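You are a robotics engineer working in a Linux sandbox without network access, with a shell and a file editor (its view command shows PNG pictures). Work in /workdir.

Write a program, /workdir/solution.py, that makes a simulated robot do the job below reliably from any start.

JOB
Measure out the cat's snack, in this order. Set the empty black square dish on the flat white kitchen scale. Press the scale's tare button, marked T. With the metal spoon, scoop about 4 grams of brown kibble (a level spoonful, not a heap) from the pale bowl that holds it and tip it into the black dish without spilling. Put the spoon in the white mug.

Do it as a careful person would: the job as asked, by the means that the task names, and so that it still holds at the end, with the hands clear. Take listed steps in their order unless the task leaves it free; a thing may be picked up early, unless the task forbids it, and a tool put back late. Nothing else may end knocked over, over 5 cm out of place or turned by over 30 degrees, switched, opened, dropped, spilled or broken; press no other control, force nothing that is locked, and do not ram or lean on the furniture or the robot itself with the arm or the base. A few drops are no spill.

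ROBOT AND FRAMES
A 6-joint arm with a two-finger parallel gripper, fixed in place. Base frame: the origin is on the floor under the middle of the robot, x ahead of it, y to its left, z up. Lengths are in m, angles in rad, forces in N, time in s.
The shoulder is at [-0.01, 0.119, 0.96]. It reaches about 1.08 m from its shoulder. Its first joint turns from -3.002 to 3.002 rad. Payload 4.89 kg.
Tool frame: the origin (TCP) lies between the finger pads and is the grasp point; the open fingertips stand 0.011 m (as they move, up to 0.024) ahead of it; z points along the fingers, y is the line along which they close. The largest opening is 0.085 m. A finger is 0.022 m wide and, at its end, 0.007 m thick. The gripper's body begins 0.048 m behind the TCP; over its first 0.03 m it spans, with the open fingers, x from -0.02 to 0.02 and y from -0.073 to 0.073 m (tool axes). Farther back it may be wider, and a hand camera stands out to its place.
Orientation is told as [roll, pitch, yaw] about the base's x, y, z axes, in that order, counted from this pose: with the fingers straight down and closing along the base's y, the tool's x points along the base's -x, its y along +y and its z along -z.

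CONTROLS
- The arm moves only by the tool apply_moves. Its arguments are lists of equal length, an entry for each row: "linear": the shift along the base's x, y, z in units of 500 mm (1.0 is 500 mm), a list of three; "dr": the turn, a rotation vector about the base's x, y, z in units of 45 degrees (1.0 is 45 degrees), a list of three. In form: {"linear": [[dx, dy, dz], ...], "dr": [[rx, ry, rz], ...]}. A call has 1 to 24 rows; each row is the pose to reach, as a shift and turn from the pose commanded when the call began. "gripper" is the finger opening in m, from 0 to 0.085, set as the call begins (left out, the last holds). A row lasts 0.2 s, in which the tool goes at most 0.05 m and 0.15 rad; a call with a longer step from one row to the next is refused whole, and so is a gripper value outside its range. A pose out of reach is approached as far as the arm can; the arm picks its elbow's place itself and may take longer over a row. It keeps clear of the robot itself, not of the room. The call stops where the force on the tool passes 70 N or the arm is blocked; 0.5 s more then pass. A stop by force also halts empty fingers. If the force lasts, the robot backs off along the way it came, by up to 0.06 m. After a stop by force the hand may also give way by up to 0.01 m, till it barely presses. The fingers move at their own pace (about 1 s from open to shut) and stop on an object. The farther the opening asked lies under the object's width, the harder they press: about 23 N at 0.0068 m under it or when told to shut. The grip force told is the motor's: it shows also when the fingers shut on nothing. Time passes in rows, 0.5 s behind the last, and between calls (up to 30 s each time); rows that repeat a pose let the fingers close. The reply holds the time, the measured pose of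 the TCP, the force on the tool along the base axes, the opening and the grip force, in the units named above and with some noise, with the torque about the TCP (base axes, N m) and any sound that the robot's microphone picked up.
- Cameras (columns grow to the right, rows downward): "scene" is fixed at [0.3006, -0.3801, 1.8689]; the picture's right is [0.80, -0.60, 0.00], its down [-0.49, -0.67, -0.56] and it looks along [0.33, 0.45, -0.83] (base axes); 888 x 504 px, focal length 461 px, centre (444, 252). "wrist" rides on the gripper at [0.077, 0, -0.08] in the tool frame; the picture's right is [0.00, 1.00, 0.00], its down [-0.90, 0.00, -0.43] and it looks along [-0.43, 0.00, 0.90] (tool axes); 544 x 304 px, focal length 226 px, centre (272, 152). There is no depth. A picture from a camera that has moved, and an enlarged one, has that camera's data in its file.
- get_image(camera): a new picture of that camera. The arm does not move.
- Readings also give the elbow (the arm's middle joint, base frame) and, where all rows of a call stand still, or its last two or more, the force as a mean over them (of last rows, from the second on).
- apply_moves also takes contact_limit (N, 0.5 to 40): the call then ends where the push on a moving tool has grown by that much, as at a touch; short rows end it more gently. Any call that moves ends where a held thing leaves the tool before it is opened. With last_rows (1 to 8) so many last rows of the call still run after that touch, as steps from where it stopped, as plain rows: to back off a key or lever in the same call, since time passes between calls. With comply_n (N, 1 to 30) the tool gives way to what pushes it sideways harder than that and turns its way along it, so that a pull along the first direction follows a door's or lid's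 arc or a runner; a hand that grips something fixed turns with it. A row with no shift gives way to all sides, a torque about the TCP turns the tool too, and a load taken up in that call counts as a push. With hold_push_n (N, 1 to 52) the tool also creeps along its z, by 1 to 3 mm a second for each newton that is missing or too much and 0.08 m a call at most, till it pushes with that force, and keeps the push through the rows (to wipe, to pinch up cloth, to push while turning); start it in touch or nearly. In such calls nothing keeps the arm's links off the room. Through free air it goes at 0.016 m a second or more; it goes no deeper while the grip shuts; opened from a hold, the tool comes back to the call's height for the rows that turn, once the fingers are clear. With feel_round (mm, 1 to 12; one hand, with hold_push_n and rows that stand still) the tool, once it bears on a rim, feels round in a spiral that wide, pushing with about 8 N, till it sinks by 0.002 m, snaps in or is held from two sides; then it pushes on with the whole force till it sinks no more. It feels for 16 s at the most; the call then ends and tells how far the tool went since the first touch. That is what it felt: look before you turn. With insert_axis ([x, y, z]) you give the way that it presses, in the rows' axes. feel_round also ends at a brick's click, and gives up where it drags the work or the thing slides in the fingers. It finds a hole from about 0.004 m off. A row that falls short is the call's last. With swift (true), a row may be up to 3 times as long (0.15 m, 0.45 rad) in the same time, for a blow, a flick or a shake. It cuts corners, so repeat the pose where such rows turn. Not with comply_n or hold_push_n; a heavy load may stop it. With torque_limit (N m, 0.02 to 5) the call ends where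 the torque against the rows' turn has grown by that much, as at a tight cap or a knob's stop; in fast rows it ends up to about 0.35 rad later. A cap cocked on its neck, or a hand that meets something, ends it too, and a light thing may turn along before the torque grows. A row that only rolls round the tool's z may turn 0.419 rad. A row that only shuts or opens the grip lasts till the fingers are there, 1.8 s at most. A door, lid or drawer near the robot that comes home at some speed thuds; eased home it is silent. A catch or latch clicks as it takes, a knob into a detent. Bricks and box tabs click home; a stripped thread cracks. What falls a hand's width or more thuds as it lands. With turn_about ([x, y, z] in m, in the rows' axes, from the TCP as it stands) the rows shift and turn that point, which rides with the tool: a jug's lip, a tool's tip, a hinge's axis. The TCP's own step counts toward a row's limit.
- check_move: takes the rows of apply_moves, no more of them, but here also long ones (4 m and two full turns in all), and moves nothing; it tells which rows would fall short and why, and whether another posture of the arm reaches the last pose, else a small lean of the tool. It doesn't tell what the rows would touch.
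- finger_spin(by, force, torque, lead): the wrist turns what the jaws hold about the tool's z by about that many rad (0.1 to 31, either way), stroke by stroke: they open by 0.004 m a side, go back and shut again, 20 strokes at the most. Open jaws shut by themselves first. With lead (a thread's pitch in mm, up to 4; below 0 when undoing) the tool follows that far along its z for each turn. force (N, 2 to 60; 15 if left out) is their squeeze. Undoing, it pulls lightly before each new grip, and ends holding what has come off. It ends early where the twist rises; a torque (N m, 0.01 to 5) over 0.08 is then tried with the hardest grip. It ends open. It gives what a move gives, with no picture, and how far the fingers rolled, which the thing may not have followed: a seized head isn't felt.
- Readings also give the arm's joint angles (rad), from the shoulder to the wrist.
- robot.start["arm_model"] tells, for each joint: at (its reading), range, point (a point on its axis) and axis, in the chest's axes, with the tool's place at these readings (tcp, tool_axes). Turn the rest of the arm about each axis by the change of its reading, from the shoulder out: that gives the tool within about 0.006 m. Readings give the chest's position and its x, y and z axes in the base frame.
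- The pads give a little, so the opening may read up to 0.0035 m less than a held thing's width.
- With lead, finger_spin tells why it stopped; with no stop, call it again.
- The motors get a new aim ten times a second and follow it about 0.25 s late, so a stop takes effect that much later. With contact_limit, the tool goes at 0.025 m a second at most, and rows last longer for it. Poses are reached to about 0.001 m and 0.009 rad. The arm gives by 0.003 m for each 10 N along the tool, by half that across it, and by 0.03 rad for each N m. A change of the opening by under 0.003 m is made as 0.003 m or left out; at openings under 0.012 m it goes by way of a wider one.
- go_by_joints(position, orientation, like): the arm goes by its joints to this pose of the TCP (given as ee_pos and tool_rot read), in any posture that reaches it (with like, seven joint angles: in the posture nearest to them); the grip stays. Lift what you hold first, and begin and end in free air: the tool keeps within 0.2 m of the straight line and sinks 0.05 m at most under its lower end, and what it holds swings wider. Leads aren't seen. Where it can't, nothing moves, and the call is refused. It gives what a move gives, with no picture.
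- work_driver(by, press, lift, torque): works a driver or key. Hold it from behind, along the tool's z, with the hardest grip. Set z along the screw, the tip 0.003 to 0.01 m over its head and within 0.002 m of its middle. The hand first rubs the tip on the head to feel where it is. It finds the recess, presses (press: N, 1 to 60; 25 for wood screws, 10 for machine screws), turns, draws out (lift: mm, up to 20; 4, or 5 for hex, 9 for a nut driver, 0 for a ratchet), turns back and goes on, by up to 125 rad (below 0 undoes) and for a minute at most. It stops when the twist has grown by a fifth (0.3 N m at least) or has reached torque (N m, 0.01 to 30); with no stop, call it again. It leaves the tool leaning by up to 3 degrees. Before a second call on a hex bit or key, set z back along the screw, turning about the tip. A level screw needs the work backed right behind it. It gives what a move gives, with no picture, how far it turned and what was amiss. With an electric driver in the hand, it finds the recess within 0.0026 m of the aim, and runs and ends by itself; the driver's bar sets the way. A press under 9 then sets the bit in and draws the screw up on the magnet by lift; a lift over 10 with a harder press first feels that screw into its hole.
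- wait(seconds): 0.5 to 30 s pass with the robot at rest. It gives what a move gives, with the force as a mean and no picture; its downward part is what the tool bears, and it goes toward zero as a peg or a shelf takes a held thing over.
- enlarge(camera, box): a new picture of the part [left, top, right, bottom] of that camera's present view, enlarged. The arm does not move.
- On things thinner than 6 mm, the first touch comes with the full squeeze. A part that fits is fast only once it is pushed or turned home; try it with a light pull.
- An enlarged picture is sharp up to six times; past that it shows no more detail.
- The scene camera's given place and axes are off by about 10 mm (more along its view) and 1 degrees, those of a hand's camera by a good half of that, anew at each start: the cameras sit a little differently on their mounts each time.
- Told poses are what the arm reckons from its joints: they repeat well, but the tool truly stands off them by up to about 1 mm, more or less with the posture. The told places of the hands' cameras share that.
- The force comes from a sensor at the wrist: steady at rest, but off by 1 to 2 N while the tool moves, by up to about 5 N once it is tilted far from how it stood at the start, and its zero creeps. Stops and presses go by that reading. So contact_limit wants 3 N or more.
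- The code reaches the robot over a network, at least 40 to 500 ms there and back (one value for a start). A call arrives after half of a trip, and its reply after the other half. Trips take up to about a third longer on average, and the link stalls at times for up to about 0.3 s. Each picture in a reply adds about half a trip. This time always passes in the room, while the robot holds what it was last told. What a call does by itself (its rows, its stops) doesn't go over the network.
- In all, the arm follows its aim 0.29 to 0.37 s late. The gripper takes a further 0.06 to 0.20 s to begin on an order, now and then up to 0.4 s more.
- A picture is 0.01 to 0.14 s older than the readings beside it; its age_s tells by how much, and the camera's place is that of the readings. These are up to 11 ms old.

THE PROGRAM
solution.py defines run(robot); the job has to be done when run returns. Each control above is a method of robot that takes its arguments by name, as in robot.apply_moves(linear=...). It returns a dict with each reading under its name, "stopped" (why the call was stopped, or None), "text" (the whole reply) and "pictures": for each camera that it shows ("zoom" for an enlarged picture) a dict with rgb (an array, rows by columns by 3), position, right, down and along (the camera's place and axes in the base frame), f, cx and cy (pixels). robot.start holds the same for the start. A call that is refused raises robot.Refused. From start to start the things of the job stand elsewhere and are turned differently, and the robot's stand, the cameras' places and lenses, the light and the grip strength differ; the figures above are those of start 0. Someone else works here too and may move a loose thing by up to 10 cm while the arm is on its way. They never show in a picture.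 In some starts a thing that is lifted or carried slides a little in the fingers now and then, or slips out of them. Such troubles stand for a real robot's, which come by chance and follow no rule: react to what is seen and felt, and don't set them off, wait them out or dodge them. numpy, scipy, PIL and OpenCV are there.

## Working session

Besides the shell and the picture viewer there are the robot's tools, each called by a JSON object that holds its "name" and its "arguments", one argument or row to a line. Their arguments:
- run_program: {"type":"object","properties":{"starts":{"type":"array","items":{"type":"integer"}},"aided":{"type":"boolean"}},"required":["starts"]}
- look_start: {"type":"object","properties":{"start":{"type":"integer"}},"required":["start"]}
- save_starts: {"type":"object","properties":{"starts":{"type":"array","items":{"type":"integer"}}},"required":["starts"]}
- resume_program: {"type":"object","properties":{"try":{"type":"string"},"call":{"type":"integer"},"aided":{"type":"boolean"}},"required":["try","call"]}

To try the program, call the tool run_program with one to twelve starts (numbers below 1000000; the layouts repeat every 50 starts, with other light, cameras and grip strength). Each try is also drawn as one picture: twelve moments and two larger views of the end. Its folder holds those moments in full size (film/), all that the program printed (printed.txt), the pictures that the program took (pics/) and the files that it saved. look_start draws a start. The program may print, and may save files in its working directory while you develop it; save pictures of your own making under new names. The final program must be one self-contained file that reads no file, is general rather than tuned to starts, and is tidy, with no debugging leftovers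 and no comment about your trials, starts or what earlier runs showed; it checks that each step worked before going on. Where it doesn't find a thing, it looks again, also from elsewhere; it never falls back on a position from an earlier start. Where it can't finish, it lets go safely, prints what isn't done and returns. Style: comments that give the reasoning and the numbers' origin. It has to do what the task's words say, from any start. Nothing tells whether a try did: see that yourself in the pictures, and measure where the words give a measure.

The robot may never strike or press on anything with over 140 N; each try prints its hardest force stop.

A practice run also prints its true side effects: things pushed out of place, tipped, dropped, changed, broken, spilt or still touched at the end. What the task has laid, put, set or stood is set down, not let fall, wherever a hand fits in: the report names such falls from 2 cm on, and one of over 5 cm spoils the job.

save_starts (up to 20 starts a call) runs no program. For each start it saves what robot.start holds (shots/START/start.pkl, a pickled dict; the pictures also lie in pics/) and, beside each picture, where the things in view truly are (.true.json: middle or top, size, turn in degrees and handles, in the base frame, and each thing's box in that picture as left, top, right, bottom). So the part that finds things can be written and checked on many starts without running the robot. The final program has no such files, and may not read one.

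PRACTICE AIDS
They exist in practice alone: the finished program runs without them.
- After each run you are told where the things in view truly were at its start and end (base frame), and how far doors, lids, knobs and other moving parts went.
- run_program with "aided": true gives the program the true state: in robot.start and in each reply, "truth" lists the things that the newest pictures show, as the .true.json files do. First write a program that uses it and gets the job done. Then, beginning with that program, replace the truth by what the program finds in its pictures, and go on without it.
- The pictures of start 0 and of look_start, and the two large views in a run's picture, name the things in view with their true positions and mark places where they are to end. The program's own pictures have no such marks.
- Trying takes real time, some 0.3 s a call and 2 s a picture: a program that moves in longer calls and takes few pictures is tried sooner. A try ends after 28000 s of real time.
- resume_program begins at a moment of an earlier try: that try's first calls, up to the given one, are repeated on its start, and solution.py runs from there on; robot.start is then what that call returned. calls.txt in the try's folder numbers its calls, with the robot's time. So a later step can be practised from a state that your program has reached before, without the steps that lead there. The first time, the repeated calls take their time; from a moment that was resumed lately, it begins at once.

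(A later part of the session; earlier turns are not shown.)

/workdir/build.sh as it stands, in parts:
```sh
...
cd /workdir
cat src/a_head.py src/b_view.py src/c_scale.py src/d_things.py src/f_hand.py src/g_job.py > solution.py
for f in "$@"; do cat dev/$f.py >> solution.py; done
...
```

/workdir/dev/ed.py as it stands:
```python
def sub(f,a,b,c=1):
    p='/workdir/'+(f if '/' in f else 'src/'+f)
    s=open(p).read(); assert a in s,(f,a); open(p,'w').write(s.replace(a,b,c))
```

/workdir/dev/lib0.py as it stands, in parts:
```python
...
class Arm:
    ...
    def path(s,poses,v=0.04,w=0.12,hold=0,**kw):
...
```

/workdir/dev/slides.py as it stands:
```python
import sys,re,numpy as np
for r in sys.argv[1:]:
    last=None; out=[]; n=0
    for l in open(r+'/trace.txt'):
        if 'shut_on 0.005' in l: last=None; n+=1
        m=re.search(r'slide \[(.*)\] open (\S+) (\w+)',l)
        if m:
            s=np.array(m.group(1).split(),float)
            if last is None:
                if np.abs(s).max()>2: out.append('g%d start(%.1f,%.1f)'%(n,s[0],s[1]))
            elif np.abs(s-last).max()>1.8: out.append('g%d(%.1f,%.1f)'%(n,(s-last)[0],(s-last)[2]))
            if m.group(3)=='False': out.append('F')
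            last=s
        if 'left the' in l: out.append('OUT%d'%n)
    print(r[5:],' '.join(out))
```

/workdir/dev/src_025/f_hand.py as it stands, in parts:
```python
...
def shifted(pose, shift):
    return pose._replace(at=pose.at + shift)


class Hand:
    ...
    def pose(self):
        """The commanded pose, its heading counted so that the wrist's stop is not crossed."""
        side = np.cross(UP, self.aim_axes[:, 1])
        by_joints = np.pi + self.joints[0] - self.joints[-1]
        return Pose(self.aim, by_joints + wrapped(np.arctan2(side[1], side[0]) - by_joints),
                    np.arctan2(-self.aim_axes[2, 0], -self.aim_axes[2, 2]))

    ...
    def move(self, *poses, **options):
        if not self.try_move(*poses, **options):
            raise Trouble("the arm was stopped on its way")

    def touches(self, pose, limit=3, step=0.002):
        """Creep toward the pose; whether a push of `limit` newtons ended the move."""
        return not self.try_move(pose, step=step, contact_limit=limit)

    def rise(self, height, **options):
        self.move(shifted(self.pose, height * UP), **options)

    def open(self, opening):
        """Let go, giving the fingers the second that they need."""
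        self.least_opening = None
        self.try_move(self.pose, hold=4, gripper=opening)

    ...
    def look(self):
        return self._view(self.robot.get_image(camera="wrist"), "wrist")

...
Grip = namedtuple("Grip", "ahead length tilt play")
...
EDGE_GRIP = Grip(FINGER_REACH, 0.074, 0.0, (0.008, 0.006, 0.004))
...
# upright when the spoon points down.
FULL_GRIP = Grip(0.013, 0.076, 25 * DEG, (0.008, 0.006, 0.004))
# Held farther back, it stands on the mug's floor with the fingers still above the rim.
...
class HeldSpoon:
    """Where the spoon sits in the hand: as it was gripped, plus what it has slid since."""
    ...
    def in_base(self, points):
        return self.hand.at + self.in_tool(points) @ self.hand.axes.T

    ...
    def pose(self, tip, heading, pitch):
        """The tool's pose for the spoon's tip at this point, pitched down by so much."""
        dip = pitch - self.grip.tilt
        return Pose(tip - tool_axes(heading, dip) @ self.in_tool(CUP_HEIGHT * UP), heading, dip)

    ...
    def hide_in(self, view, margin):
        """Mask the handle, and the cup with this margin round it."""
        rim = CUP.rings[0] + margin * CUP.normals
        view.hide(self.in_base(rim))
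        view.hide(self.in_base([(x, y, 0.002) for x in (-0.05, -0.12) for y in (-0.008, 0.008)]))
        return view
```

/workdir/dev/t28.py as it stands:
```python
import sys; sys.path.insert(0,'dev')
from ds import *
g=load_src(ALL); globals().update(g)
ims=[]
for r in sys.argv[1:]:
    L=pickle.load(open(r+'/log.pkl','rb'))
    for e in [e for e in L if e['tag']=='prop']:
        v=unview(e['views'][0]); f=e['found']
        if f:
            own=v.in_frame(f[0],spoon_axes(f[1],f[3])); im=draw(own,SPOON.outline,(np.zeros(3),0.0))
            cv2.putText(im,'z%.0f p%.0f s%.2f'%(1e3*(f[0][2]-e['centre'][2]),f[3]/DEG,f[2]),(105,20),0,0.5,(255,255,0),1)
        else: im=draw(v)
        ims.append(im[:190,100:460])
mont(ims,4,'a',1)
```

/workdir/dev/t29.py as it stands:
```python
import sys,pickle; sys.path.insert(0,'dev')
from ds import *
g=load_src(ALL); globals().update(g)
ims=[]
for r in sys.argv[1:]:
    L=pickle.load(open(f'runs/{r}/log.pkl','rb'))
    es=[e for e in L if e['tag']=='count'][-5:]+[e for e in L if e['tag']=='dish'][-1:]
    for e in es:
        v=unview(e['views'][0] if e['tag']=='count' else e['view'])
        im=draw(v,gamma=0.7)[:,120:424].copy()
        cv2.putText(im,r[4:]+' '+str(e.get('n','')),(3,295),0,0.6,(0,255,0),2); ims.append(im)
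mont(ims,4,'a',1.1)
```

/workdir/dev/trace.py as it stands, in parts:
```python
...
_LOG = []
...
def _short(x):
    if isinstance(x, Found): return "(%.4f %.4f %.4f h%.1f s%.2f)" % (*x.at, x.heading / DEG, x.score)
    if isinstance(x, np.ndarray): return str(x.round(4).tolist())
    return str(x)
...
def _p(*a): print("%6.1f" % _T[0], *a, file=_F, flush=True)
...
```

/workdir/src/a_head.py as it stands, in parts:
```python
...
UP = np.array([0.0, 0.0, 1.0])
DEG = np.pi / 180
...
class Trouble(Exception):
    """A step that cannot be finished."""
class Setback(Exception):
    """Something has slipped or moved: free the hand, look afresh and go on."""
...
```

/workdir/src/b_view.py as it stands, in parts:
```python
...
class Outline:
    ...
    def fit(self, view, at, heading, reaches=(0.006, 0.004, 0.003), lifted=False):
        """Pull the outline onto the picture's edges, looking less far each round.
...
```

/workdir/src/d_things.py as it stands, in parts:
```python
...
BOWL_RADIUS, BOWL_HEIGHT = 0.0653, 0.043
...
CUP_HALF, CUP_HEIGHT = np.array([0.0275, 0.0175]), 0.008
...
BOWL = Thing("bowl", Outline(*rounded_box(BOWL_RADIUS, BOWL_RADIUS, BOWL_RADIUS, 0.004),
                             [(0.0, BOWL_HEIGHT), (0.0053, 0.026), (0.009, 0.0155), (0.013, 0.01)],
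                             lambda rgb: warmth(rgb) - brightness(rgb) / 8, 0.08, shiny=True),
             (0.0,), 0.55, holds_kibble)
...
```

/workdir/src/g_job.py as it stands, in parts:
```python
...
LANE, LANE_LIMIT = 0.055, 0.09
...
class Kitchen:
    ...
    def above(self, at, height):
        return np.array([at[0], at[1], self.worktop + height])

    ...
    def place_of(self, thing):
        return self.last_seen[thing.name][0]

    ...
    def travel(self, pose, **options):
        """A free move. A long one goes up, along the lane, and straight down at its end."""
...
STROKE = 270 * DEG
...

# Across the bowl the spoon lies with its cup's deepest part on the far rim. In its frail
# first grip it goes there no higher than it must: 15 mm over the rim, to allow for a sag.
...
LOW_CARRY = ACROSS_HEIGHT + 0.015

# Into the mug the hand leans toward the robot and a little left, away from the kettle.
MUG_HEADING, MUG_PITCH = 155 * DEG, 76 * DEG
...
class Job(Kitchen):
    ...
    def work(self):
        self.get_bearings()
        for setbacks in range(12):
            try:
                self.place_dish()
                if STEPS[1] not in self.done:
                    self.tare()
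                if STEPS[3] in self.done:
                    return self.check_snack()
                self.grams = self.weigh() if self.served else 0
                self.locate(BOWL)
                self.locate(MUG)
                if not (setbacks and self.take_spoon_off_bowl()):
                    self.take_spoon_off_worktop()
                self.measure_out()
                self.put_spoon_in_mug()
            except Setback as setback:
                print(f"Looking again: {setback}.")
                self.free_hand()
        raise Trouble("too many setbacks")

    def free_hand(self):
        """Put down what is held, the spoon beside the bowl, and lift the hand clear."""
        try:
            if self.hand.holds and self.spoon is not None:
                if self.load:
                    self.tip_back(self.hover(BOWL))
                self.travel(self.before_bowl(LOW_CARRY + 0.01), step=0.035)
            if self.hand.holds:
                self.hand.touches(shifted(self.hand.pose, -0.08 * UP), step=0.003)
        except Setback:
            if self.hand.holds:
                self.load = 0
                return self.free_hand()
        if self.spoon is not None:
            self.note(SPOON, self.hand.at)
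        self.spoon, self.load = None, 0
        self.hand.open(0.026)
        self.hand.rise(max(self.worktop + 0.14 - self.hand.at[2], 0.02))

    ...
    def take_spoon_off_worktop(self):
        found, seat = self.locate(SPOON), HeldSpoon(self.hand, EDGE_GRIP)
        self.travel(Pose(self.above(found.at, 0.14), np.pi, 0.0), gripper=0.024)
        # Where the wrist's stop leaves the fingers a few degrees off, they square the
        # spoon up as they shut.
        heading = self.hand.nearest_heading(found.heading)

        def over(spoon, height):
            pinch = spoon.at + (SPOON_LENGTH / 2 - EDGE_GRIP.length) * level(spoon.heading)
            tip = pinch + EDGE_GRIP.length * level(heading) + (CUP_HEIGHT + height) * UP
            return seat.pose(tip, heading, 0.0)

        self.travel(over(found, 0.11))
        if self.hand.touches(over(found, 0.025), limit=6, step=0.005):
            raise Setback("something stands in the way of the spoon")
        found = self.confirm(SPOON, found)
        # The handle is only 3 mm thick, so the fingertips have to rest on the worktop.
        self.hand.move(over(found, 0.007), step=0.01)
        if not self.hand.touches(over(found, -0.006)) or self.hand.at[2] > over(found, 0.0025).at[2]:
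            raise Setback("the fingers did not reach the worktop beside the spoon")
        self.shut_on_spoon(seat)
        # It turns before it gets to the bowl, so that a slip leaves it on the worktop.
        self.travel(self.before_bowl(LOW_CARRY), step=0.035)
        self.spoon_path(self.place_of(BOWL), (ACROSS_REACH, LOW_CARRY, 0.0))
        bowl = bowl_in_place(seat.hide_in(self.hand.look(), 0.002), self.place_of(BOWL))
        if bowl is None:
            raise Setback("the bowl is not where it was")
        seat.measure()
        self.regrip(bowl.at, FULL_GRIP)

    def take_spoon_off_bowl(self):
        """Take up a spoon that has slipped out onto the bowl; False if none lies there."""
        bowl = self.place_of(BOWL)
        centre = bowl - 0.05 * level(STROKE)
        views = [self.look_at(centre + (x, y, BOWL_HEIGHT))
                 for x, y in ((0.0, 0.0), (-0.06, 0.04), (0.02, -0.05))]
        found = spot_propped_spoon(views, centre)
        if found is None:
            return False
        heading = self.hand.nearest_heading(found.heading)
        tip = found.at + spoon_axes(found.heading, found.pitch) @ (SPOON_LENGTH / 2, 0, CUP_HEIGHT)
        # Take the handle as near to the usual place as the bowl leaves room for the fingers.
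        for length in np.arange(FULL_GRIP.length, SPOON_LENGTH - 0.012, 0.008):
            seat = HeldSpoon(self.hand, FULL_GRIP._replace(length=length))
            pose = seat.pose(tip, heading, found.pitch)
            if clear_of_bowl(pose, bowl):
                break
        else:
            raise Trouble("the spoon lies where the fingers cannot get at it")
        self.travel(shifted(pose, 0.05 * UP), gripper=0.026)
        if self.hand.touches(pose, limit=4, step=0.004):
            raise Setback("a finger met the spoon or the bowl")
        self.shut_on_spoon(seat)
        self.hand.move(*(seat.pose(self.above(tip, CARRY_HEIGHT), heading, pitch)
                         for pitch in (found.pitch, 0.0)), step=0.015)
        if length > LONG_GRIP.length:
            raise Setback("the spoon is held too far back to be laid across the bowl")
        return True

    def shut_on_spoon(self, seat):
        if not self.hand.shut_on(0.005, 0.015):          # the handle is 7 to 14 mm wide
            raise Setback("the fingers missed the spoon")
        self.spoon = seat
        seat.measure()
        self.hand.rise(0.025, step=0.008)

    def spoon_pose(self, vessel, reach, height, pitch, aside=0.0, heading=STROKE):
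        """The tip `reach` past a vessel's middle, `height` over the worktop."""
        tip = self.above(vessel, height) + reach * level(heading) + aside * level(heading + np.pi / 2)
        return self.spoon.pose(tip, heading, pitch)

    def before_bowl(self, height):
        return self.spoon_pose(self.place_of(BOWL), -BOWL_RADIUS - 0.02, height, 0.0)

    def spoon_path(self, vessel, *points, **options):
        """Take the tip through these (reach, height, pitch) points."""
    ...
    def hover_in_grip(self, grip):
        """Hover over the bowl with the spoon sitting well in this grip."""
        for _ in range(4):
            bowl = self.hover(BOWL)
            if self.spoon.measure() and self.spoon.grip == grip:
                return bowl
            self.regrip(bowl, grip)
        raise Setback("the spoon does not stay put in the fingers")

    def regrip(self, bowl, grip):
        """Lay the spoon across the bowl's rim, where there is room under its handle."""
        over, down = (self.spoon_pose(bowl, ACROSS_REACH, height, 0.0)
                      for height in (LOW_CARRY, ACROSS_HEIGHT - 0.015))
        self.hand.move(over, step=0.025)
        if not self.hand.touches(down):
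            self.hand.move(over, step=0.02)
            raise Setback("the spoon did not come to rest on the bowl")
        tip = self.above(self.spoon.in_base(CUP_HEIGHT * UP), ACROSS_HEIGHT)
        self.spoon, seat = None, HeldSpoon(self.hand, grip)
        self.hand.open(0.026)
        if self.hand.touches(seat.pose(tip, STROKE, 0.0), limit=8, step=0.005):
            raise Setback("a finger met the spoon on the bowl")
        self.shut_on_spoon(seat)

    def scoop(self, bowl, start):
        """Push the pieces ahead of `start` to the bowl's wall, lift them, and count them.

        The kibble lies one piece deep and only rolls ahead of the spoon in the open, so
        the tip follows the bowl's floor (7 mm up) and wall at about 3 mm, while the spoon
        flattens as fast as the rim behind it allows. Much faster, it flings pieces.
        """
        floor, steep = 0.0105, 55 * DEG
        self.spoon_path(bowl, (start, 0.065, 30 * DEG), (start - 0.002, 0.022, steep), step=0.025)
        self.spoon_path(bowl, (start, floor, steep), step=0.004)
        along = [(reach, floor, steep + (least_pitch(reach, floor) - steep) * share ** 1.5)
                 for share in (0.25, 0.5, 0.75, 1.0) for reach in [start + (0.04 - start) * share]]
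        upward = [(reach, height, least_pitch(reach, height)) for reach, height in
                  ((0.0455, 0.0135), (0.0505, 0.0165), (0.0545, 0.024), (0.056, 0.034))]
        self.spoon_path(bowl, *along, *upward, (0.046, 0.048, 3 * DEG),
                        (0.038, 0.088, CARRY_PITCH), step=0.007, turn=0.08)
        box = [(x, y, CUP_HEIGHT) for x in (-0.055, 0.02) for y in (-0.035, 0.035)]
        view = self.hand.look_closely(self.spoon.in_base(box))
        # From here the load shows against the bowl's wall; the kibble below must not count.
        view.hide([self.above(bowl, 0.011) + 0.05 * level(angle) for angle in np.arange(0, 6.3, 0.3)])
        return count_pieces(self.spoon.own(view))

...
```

{"name": "run_program", "arguments": {
  "starts": [25,26,27]
}}

```text
start 25: the program ran to its end; ended at 440 s after 229 calls; force stops 0; side effects: none; picture: runs/030_start25/film.png
truly, at the start (base frame, m): feeder dish middle [0.529, -0.095, 0.932], turned -63.0 degrees; kitchen scale pan top [0.618, -0.26, 0.928], turned -90.0 degrees; kitchen scale tare button middle [0.514, -0.315, 0.929], slid to -0.0 (shut 0.0, open 0.002); dessert spoon middle [0.618, 0.417, 0.914], turned -168.0 degrees; cat bowl middle [0.565, 0.162, 0.932], turned 129.0 degrees; mug middle [0.766, 0.324, 0.96], turned -120.0 degrees; frother lid middle [0.735, -0.1, 1.098], turned -110.0 degrees; kettle lid middle [0.818, 0.168, 1.125], turned to -0.0 degrees (shut 0.0, open 82.0); frothing jug middle [0.743, -0.078, 1.022], turned -110.0 degrees; milk frother start button middle [0.677, -0.079, 0.941], slid to -0.0 (shut 0.0, open 0.002); kettle middle [0.802, 0.191, 1.024], turned 125.0 degrees
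truly, at the end (base frame, m): feeder dish middle [0.618, -0.26, 0.95], turned -90.0 degrees; kitchen scale pan top [0.618, -0.26, 0.928], turned -90.0 degrees; kitchen scale tare button middle [0.514, -0.315, 0.929], slid to -0.0 (shut 0.0, open 0.002); dessert spoon middle [0.796, 0.336, 0.994], turned 4.0 degrees; cat bowl middle [0.565, 0.161, 0.932], turned 129.0 degrees; mug middle [0.766, 0.324, 0.96], turned -120.0 degrees; kitchen scale middle [0.6, -0.26, 0.919], turned -90.0 degrees; microwave door middle [0.748, -0.359, 1.046], turned to 0.0 degrees (shut 0.0, open 100.0); frother lid middle [0.735, -0.1, 1.098], turned -110.0 degrees; match box middle [0.82, -0.24, 1.184], turned -10.0 degrees; frothing jug middle [0.743, -0.078, 1.022], turned -110.0 degrees; milk frother start button middle [0.677, -0.079, 0.941], slid to -0.0 (shut 0.0, open 0.002); chocolate gift box middle [0.61, -0.49, 0.942], turned -94.0 degrees; milk frother middle [0.735, -0.1, 0.939], turned -110.0 degrees; microwave power dial middle [0.72, -0.589, 1.097], turned to 180.0 degrees (shut 0.0, open 180.0); microwave timer dial middle [0.72, -0.589, 1.004], turned to 0.0 degrees (shut 0.0, open 300.0)
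truly, parts that move: kitchen scale tare button slides from 0 (shut) to 2 (open) mm: -0 at the start, -0 to 1.6 on the way, -0 at the end; kettle lid turns from 0 (shut) to 82 (open) degrees: -0 at the start, -0 to -0 on the way, -0 at the end; milk frother start button slides from 0 (shut) to 2 (open) mm: -0 at the start, -0 to -0 on the way, -0 at the end; kettle switch turns from 0 (shut) to 14 (open) degrees: 0 at the start, 0 to 0 on the way, 0 at the end; microwave door turns from 0 (shut) to 100 (open) degrees: 0 at the start, 0 to 0 on the way, 0 at the end; microwave power dial turns from 0 (shut) to 180 (open) degrees: 180 at the start, 180 to 180 on the way, 180 at the end; microwave timer dial turns from 0 (shut) to 300 (open) degrees: 0 at the start, 0 to 0 on the way, 0 at the end; microwave turntable turns from 0 (shut) to 90 (open) degrees: 0 at the start, 0 to 0 on the way, 0 at the end
Looking again: the spoon is not where it was.
Looking again: the held thing slipped out.
Done: the scale shows 4 g, and the spoon is in the mug.
counts [9, 9, 3, 5, 10, 7, 2]

start 26: the program ran to its end; ended at 390 s after 192 calls; force stops 0; side effects: none; picture: runs/030_start26/film.png
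truly, at the start (base frame, m): feeder dish middle [0.552, -0.081, 0.932], turned -42.0 degrees; kitchen scale pan top [0.618, -0.31, 0.928], turned -90.0 degrees; kitchen scale tare button middle [0.514, -0.365, 0.929], slid to -0.0 (shut 0.0, open 0.002); dessert spoon middle [0.638, 0.323, 0.914], turned -164.0 degrees; cat bowl middle [0.555, 0.119, 0.932], turned -39.0 degrees; mug middle [0.766, 0.274, 0.96], turned -120.0 degrees; kitchen scale middle [0.6, -0.31, 0.919], turned -90.0 degrees; microwave door middle [0.748, -0.409, 1.046], turned to 0.0 degrees (shut 0.0, open 100.0); match box middle [0.82, -0.29, 1.184], turned -10.0 degrees; frother lid middle [0.735, -0.15, 1.098], turned -110.0 degrees; chocolate gift box middle [0.61, -0.54, 0.942], turned -94.0 degrees; microwave power dial middle [0.72, -0.639, 1.097], turned to 180.0 degrees (shut 0.0, open 180.0); frothing jug middle [0.743, -0.128, 1.022], turned -110.0 degrees
truly, at the end (base frame, m): feeder dish middle [0.618, -0.309, 0.95], turned 0.0 degrees; kitchen scale pan top [0.618, -0.31, 0.928], turned -90.0 degrees; kitchen scale tare button middle [0.514, -0.365, 0.929], slid to -0.0 (shut 0.0, open 0.002); dessert spoon middle [0.793, 0.279, 0.992], turned 61.0 degrees; cat bowl middle [0.555, 0.119, 0.932], turned -39.0 degrees; mug middle [0.766, 0.274, 0.96], turned -120.0 degrees; kitchen scale middle [0.6, -0.31, 0.919], turned -90.0 degrees; microwave door middle [0.748, -0.409, 1.046], turned to 0.0 degrees (shut 0.0, open 100.0); frother lid middle [0.735, -0.15, 1.098], turned -110.0 degrees; match box middle [0.82, -0.29, 1.184], turned -10.0 degrees; frothing jug middle [0.743, -0.128, 1.022], turned -110.0 degrees; milk frother start button middle [0.677, -0.129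, 0.941], slid to -0.0 (shut 0.0, open 0.002); chocolate gift box middle [0.61, -0.54, 0.942], turned -94.0 degrees; milk frother middle [0.735, -0.15, 0.939], turned -110.0 degrees; microwave power dial middle [0.72, -0.639, 1.097], turned to 180.0 degrees (shut 0.0, open 180.0); microwave timer dial middle [0.72, -0.639, 1.004], turned to 0.0 degrees (shut 0.0, open 300.0)
truly, parts that move: kitchen scale tare button slides from 0 (shut) to 2 (open) mm: -0 at the start, -0 to 1.5 on the way, -0 at the end; microwave door turns from 0 (shut) to 100 (open) degrees: 0 at the start, 0 to 0 on the way, 0 at the end; microwave power dial turns from 0 (shut) to 180 (open) degrees: 180 at the start, 180 to 180 on the way, 180 at the end; kettle lid turns from 0 (shut) to 82 (open) degrees: -0 at the start, -0 to -0 on the way, -0 at the end; kettle switch turns from 0 (shut) to 14 (open) degrees: 0 at the start, 0 to 0 on the way, 0 at the end; dishwasher start button slides from 0 (shut) to 2 (open) mm: -0 at the start, -0 to -0 on the way, -0 at the end; milk frother start button slides from 0 (shut) to 2 (open) mm: -0 at the start, -0 to -0 on the way, -0 at the end; washing machine soap drawer slides from 0 (shut) to 200 (open) mm: 0 at the start, 0 to 0 on the way, 0 at the end
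Done: the scale shows 4 g, and the spoon is in the mug.
counts [5, 11, 8, 9, 3, 6, 3]

start 27: the program ran to its end; ended at 1172 s after 692 calls; force stops 0; side effects: none; picture: runs/030_start27/film.png
truly, at the start (base frame, m): feeder dish middle [0.604, -0.078, 0.932], turned 71.0 degrees; kitchen scale pan top [0.668, -0.31, 0.928], turned -90.0 degrees; kitchen scale tare button middle [0.564, -0.365, 0.929], slid to -0.0 (shut 0.0, open 0.002); dessert spoon middle [0.598, 0.384, 0.914], turned -163.0 degrees; cat bowl middle [0.582, 0.106, 0.932], turned -84.0 degrees; mug middle [0.816, 0.274, 0.96], turned -120.0 degrees; frother lid middle [0.785, -0.15, 1.098], turned -110.0 degrees; kettle lid middle [0.868, 0.118, 1.125], turned to -0.0 degrees (shut 0.0, open 82.0)
truly, at the end (base frame, m): feeder dish middle [0.669, -0.31, 0.95], turned 90.0 degrees; kitchen scale pan top [0.668, -0.31, 0.928], turned -90.0 degrees; kitchen scale tare button middle [0.564, -0.365, 0.929], slid to -0.0 (shut 0.0, open 0.002); dessert spoon middle [0.845, 0.281, 0.99], turned -117.0 degrees; cat bowl middle [0.581, 0.102, 0.932], turned -86.0 degrees; mug middle [0.816, 0.274, 0.96], turned -120.0 degrees; kitchen scale middle [0.65, -0.31, 0.919], turned -90.0 degrees; microwave door middle [0.798, -0.409, 1.046], turned to 0.0 degrees (shut 0.0, open 100.0); frother lid middle [0.785, -0.15, 1.098], turned -110.0 degrees; match box middle [0.87, -0.29, 1.184], turned -10.0 degrees; frothing jug middle [0.793, -0.128, 1.022], turned -110.0 degrees; milk frother start button middle [0.727, -0.129, 0.941], slid to -0.0 (shut 0.0, open 0.002); chocolate gift box middle [0.66, -0.54, 0.942], turned -94.0 degrees; milk frother middle [0.785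, -0.15, 0.939], turned -110.0 degrees; microwave power dial middle [0.77, -0.638, 1.097], turned to 180.0 degrees (shut 0.0, open 180.0); microwave timer dial middle [0.77, -0.638, 1.004], turned to 0.0 degrees (shut 0.0, open 300.0)
truly, parts that move: kitchen scale tare button slides from 0 (shut) to 2 (open) mm: -0 at the start, -0 to 1.1 on the way, -0 at the end; kettle lid turns from 0 (shut) to 82 (open) degrees: -0 at the start, -0 to -0 on the way, -0 at the end; milk frother start button slides from 0 (shut) to 2 (open) mm: -0 at the start, -0 to -0 on the way, -0 at the end; washing machine soap drawer slides from 0 (shut) to 200 (open) mm: 0 at the start, 0 to 0 on the way, 0 at the end; microwave door turns from 0 (shut) to 100 (open) degrees: 0 at the start, 0 to 0 on the way, 0 at the end; microwave power dial turns from 0 (shut) to 180 (open) degrees: 180 at the start, 180 to 180 on the way, 180 at the end; microwave timer dial turns from 0 (shut) to 300 (open) degrees: 0 at the start, 0 to 0 on the way, 0 at the end; microwave turntable turns from 0 (shut) to 90 (open) degrees: 0 at the start, 0 to 0 on the way, 0 at the end
Looking again: the bowl is not where it was.
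Looking again: the spoon is held too far back to be laid across the bowl.
Looking again: the bowl is not where it was.
Not done: measuring out 4 g of kibble. The scale last showed 0 g.
counts [1, 0, 1, 2, 0, 0, 1, 0, 1, 0, 1, 1, 0, 0, 2, 2, 1, 2, 2, 0, 1, 1, 1, 0, 1, 2, 1, 2, 0, 2, 0, 1, 0, 0, 1, 0, 0, 1, 2, 2, 1, 1, 1, 1, 0, 1]
```

```bash
cd /workdir && sed -n '/TEST/,$p' runs/030_start27/trace.txt | cut -c1-130 | head -75; grep -B4 -A14 "left the" runs/030_start25/trace.txt | cut -c1-170; python dev/t28.py runs/030_start27 runs/030_start25; cp view/a.png view/b.png; python dev/t29.py 030_start27 030_start25
```

```text
 214.2 TEST (0.03, 0.08, 0)
 216.8 bowl in place None
 216.8 spot bowl 0.13 -> None
 219.1 bowl in place None
 219.1 spot bowl 0.13 -> None
 221.3 bowl in place None
 221.3 spot bowl 0.13 -> None
 223.6 bowl in place None
 223.6 spot bowl 0.13 -> None
 225.9 bowl in place None
 225.9 spot bowl 0.13 -> None
 228.3    stop: stopped in row 8: the held thing left the tool; the commanded pose is now the measured one [0.6112 0.3493 0.9914] 
 231.1 free_hand -> None
 236.2 spot dish 0.15 -> (0.6676 -0.3106 0.9284 h-0.0 s1.00)
 240.7 spot bowl 0.15 -> (0.5813 0.1069 0.9104 h-0.0 s1.00)
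 242.8 spot bowl 0.04 -> (0.5809 0.1064 0.9104 h-0.0 s0.89)
 245.9 spot mug 0.15 -> (0.8236 0.2907 0.9104 h-0.0 s0.82)
 253.1 propped None None
 253.1 take_spoon_off_bowl -> False
 257.3 spot spoon 0.15 -> (0.6099 0.3742 0.9104 h269.1 s0.92)
 258.8 spot spoon 0.04 -> (0.6100 0.3749 0.9104 h268.9 s0.93)
 269.0 confirm spoon -> (0.6098 0.3723 0.9104 h268.9 s0.93)
 272.1    stop: stopped in row 6: touchs [0.6094 0.357  0.9339] [0.  0.3 0.5]
 274.0 shut_on 0.005 0.015 -> True
 274.0   opening 0.0088 [0.6095 0.357  0.9342]
 274.0 seat err -6.4 slide [-0.3  0.4  0. ] open 0.0088 True
 279.5 bowl in place (0.5806 0.1068 0.9104 h0.0 s0.50)
 279.5 seat err -6.4 slide [-0.3  0.2  0.1] open 0.0088 True
 283.6    stop: stopped in row 11: touch [0.5804 0.091  0.9747] [ 0.  -0.1 -0.2]
 289.5 shut_on 0.005 0.015 -> True
 289.5   opening 0.0088 [0.5809 0.0989 0.9652]
 289.5 seat err -6.3 slide [ 0.4 -0.4  0. ] open 0.0088 True
 291.2 regrip -> None
 293.1 bowl in place (0.5809 0.1063 0.9104 h0.0 s0.89)
 293.1 seat err -6.3 slide [ 0.4 -0.4 -0. ] open 0.0088 True
 302.1 scoop 0.016 -> 1
 307.1 bowl in place (0.5810 0.1064 0.9104 h0.0 s0.89)
 307.1 seat err -6.3 slide [-7.6 -0.2 -1.5] open 0.0084 True
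 316.2 scoop 0.007734042553191489 -> 0
 321.1 bowl in place (0.5806 0.1057 0.9104 h-0.0 s0.85)
 321.1 seat err -6.3 slide [-9.4 -0.2 -0.1] open 0.0084 False
 325.3    stop: stopped in row 9: touchs [0.5807 0.0878 0.9682] [-1.3  1.  -0.8]
 330.5 shut_on 0.005 0.015 -> True
 330.5   opening 0.0088 [0.5807 0.0974 0.9654]
 330.5 seat err -7.4 slide [-0.7 -0.4  0. ] open 0.0088 True
 332.2 regrip -> None
 334.1 bowl in place (0.5809 0.1060 0.9104 h0.0 s0.89)
 334.1 seat err -7.4 slide [-0.8 -0.3  0.1] open 0.0088 True
 343.3 scoop -0.0020319148936170216 -> 1
 348.3 bowl in place (0.5810 0.1054 0.9104 h-0.0 s0.89)
 348.3 seat err -7.4 slide [-0.5 -0.2  3.6] open 0.0088 True
 357.6 scoop -0.005 -> 2
 362.5 bowl in place (0.5807 0.1058 0.9104 h0.0 s0.89)
 362.5 seat err -7.4 slide [-5.2 -0.2  2.3] open 0.0084 True
 371.8 scoop -0.005 -> 0
 376.8 bowl in place (0.5807 0.1056 0.9104 h0.0 s0.83)
 376.8 seat err -7.4 slide [-8.7 -0.2  1.6] open 0.0084 False
 380.7    stop: stopped in row 8: touchs [0.5806 0.0888 0.9688] [-0.6  0.6 -0.5]
 386.5 shut_on 0.005 0.015 -> True
 386.5   opening 0.0088 [0.5807 0.0973 0.9649]
 386.5 seat err -5.9 slide [-0.7 -0.1  0. ] open 0.0088 True
 388.1 regrip -> None
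 390.1 bowl in place (0.5808 0.1055 0.9104 h-0.0 s0.88)
 390.1 seat err -5.9 slide [-0.7 -0.2  0. ] open 0.0088 True
 399.3 scoop -0.005 -> 0
 404.3 bowl in place (0.5808 0.1055 0.9104 h-0.0 s0.86)
 404.3 seat err -5.9 slide [-0.6 -0.2  1.8] open 0.0088 True
 413.5 scoop -0.005 -> 1
 418.5 bowl in place (0.5808 0.1054 0.9104 h0.0 s0.86)
 418.5 seat err -5.9 slide [-0.4 -0.2  3.2] open 0.0088 True
 427.8 scoop -0.005 -> 0
 432.7 bowl in place (0.5806 0.1055 0.9104 h0.0 s0.85)
 432.7 seat err -5.9 slide [-0.3 -0.3  4.1] open 0.0088 False
 436.4    stop: stopped in row 6: touchs [0.5808 0.0967 0.9679] [-0.6  0.9 -0.9]
 441.5 shut_on 0.005 0.015 -> True
 155.5    stop: stopped in row 7: touchs [0.6422 0.3198 0.9342] [ 0.1 -0.2  0.6]
 157.6 shut_on 0.005 0.015 -> True
 157.6   opening 0.0088 [0.6424 0.3199 0.9345]
 157.6 seat err 1.4 slide [-0.   0.3  0. ] open 0.0088 True
 164.2    stop: stopped in row 5: the held thing left the tool; the commanded pose is now the measured one [0.5633 0.1463 0.9933] [ 0.2 -0.2 -0.1]
 167.9 free_hand -> None
 172.5 spot dish 0.15 -> (0.6177 -0.2602 0.9293 h0.7 s1.00)
 177.0 spot bowl 0.15 -> (0.5637 0.1617 0.9113 h-0.0 s0.99)
 180.5 spot mug 0.15 -> (0.7740 0.3402 0.9113 h0.0 s0.81)
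 188.9 propped (0.5632 0.2579 0.9374 h268.8 s0.96) -17.2
 202.5 shut_on 0.005 0.015 -> True
 202.5   opening 0.0091 [0.5632 0.261  0.9483]
 202.5 seat err 1.6 slide [-1.4  0.6  0. ] open 0.0091 True
 206.5 take_spoon_off_bowl -> True
 206.5 TEST (0.03, 0.08, 0)
 208.6 bowl in place None
 208.6 spot bowl 0.13 -> None
 211.3 bowl in place None
 211.3 spot bowl 0.13 -> None
```

View /workdir/view/b.png

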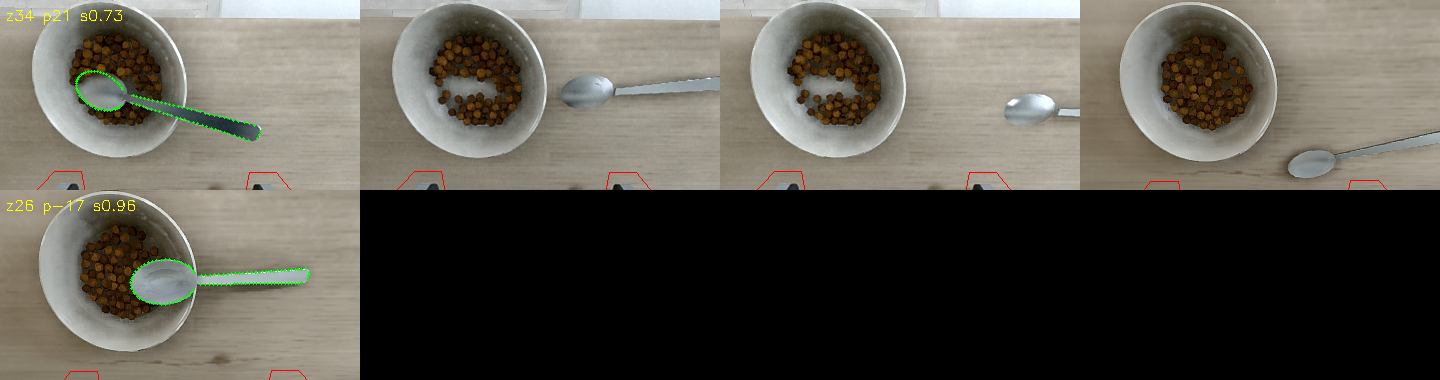

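View /workdir/view/a.png

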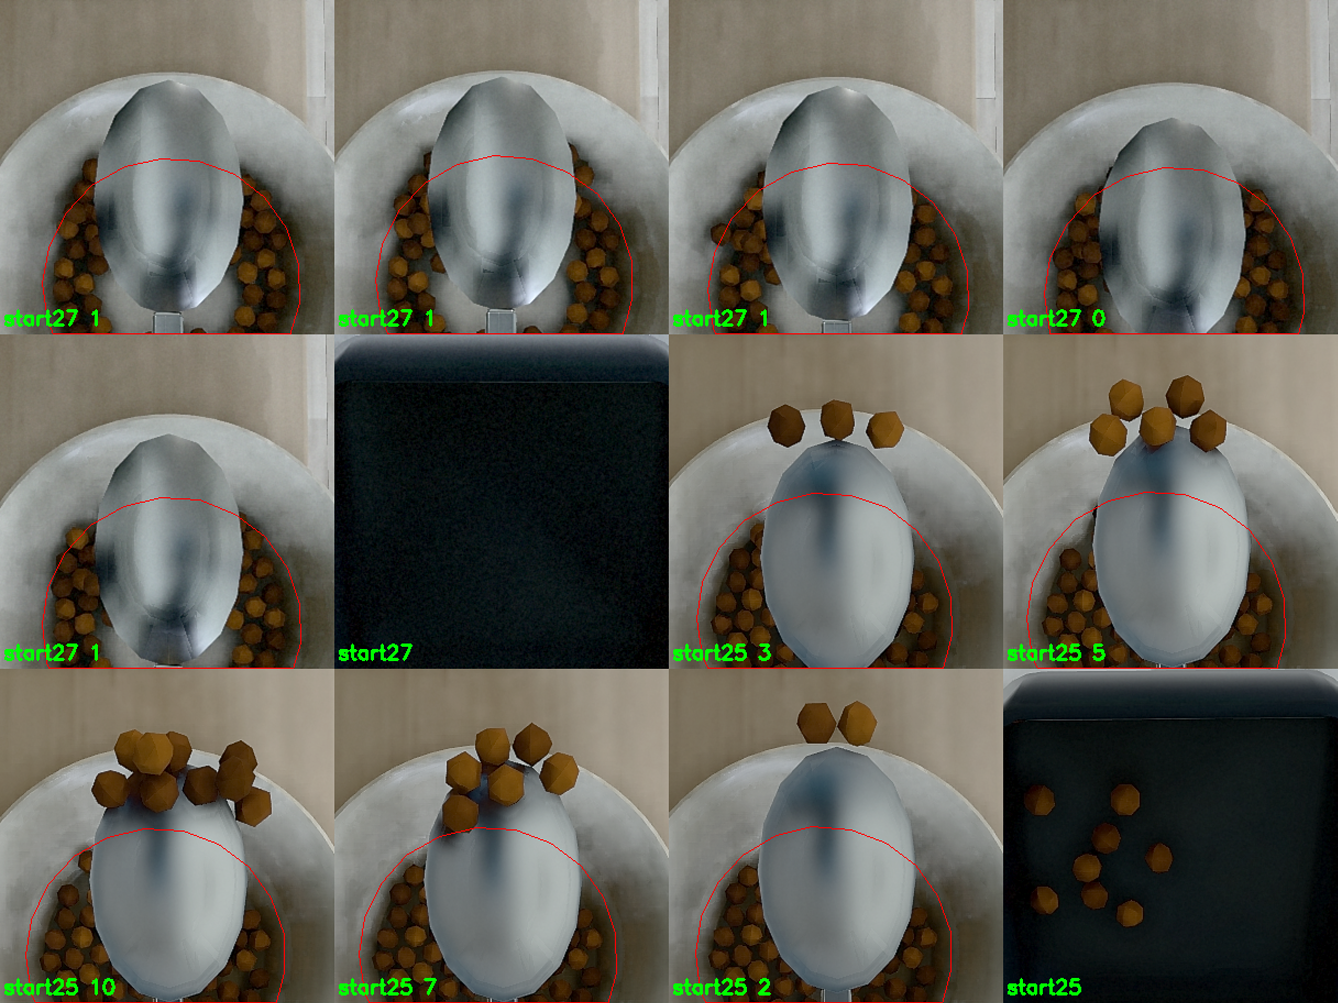

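```bash
cd /workdir && python dev/slides.py $(ls -d runs/029_start* runs/030_start2[56]) && cat > /tmp/e4.py <<'E'
import sys; sys.path.insert(0,'dev')
from ed import sub
a=open('src/g_job.py').read()
i=a.index("# Across the bowl the spoon lies"); j=a.index("# Into the mug the hand")
a=a[:i]+'''# Two ways to rest the spoon on the bowl with room under its handle, each as the tip's
# reach past the bowl's middle, the tip's height, and the pitch. Across, the cup's deepest
# part lies on the far rim. Leaning, the near rim bears the cup 0.036 behind the tip, and
# the handle's end lies on the worktop.
ACROSS = (BOWL_RADIUS + CUP_HALF[0] - 0.003, BOWL_HEIGHT + CUP_HEIGHT, 0.0)
LEANING = (-0.0315, 0.061, -17.3 * DEG)
BEFORE_BOWL = -BOWL_RADIUS - 0.02

'''+a[j:]
i=a.index("        self.shut_on_spoon(seat)\n        # It turns before"); j=a.index("    def take_spoon_off_bowl")
a=a[:i]+'''        self.shut_on_spoon(seat, lift=0.012)
        # Upside down, the cup's rim lies on the worktop and reads some 7 mm too low.
        if (seat.height_error or 0.0) < -0.003:
            raise Trouble("the spoon lies upside down")
        self.deepen_grip(self.place_of(BOWL))

    def deepen_grip(self, bowl):
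        """Trade the frail first grip for a full one, with the spoon leaning on the bowl.

        Until then it stays just over the worktop, so that a slip cannot turn it over. It
        is turned where its end, 0.105 from the fingers, swings clear of the bowl.
        """
        start = self.spoon_pose(bowl, BEFORE_BOWL, CUP_HEIGHT + 0.012, 0.0)
        y = max(self.hand.aim[1], bowl[1] + BOWL_RADIUS + 0.12)
        self.hand.move(shifted(self.hand.pose, np.array([0.0, y - self.hand.aim[1], 0.0])))
        self.travel(start._replace(at=np.array([self.front + LANE, y, start.at[2]])))
        _, height, pitch = LEANING
        self.hand.move(start, self.spoon_pose(bowl, BEFORE_BOWL, height + 0.01, pitch))
        self.regrip(bowl, LEANING, FULL_GRIP)

'''+a[j:]
i=a.index("    def regrip("); j=a.index("    def scoop(")
a=a[:i]+'''    def regrip(self, bowl, rest, grip):
        """Rest the spoon on the bowl in this way, let go, and take it in this grip."""
        reach, height, pitch = rest
        # The way there clears the rim by more than the cup may have sagged.
        over, down = (self.spoon_pose(bowl, reach, height + margin, pitch) for margin in (0.012, -0.015))
        self.hand.move(over, step=0.025)
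        if not self.hand.touches(down):
            self.hand.move(over, step=0.02)
            raise Setback("the spoon did not come to rest on the bowl")
        tip = self.above(self.spoon.in_base(CUP_HEIGHT * UP), height)
        self.spoon, seat = None, HeldSpoon(self.hand, grip)
        self.hand.open(0.026)
        if self.hand.touches(seat.pose(tip, STROKE, pitch), limit=8, step=0.005):
            raise Setback("a finger met the spoon on the bowl")
        self.shut_on_spoon(seat, lift=0.025)

'''+a[j:]
open('src/g_job.py','w').write(a)
sub('g_job.py','''    def shut_on_spoon(self, seat):''','''    def shut_on_spoon(self, seat, lift):''')
sub('g_job.py','''        self.hand.rise(0.025, step=0.008)''','''        self.hand.rise(lift, step=0.008)''')
sub('g_job.py','''        self.shut_on_spoon(seat)
        self.hand.move(*(seat''','''        self.shut_on_spoon(seat, lift=0.025)
        self.hand.move(*(seat''')
sub('g_job.py','''    def before_bowl(self, height):
        return self.spoon_pose(self.place_of(BOWL), -BOWL_RADIUS - 0.02, height, 0.0)

''','')
sub('g_job.py','''self.travel(self.before_bowl(LOW_CARRY + 0.01), step=0.035)''','''self.travel(self.spoon_pose(self.place_of(BOWL), BEFORE_BOWL, 0.076, 0.0))''')
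sub('g_job.py','''            if self.hand.holds and self.spoon is not None:
                if self.load:''','''            if self.hand.holds and self.spoon is not None and self.spoon.grip != EDGE_GRIP:
                if self.load:''')
sub('g_job.py','self.regrip(bowl, grip)','self.regrip(bowl, ACROSS, grip)')
sub('g_job.py','range(12):','range(16):')
sub('f_hand.py','FULL_GRIP = Grip(0.013, 0.076, 25 * DEG, (0.008, 0.006, 0.004))','FULL_GRIP = Grip(0.013, 0.076, 25 * DEG, (0.005, 0.005, 0.004))')
E
python /tmp/e4.py && cat > dev/leantest.py <<'E'


# ---- development only: picture of the leaning pose, and the spoon's true rest
_rg0 = Job.regrip
def _rg1(self, bowl, rest, grip):
    if rest is LEANING:
        self.hand.move(self.spoon_pose(bowl, rest[0], rest[1] + 0.012, rest[2]), step=0.025)
        v = self.spoon.hide_in(self.hand.look(), 0.002)
        _LOG.append(dict(tag="lean", view=dict(v.__dict__, rgb=None), at=bowl)); _p("lean view", _short(BOWL.outline.fit(v, bowl, 0.0)))
    _rg0(self, bowl, rest, grip)
Job.regrip = _rg1
E
./build.sh trace leantest
```

```text
029_start22 g4 start(-2.5,0.8)
029_start23 
029_start24 
030_start25 OUT1 g3(-4.6,-2.5) g3(-8.4,-2.0) F g4(-7.2,-3.0)
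030_start26 g2(-3.4,-2.8) g2(-3.5,-1.3) F g3(-6.4,-4.7) F g4(-6.2,-3.7) g5(-0.8,-8.2)
1523 solution.py
```

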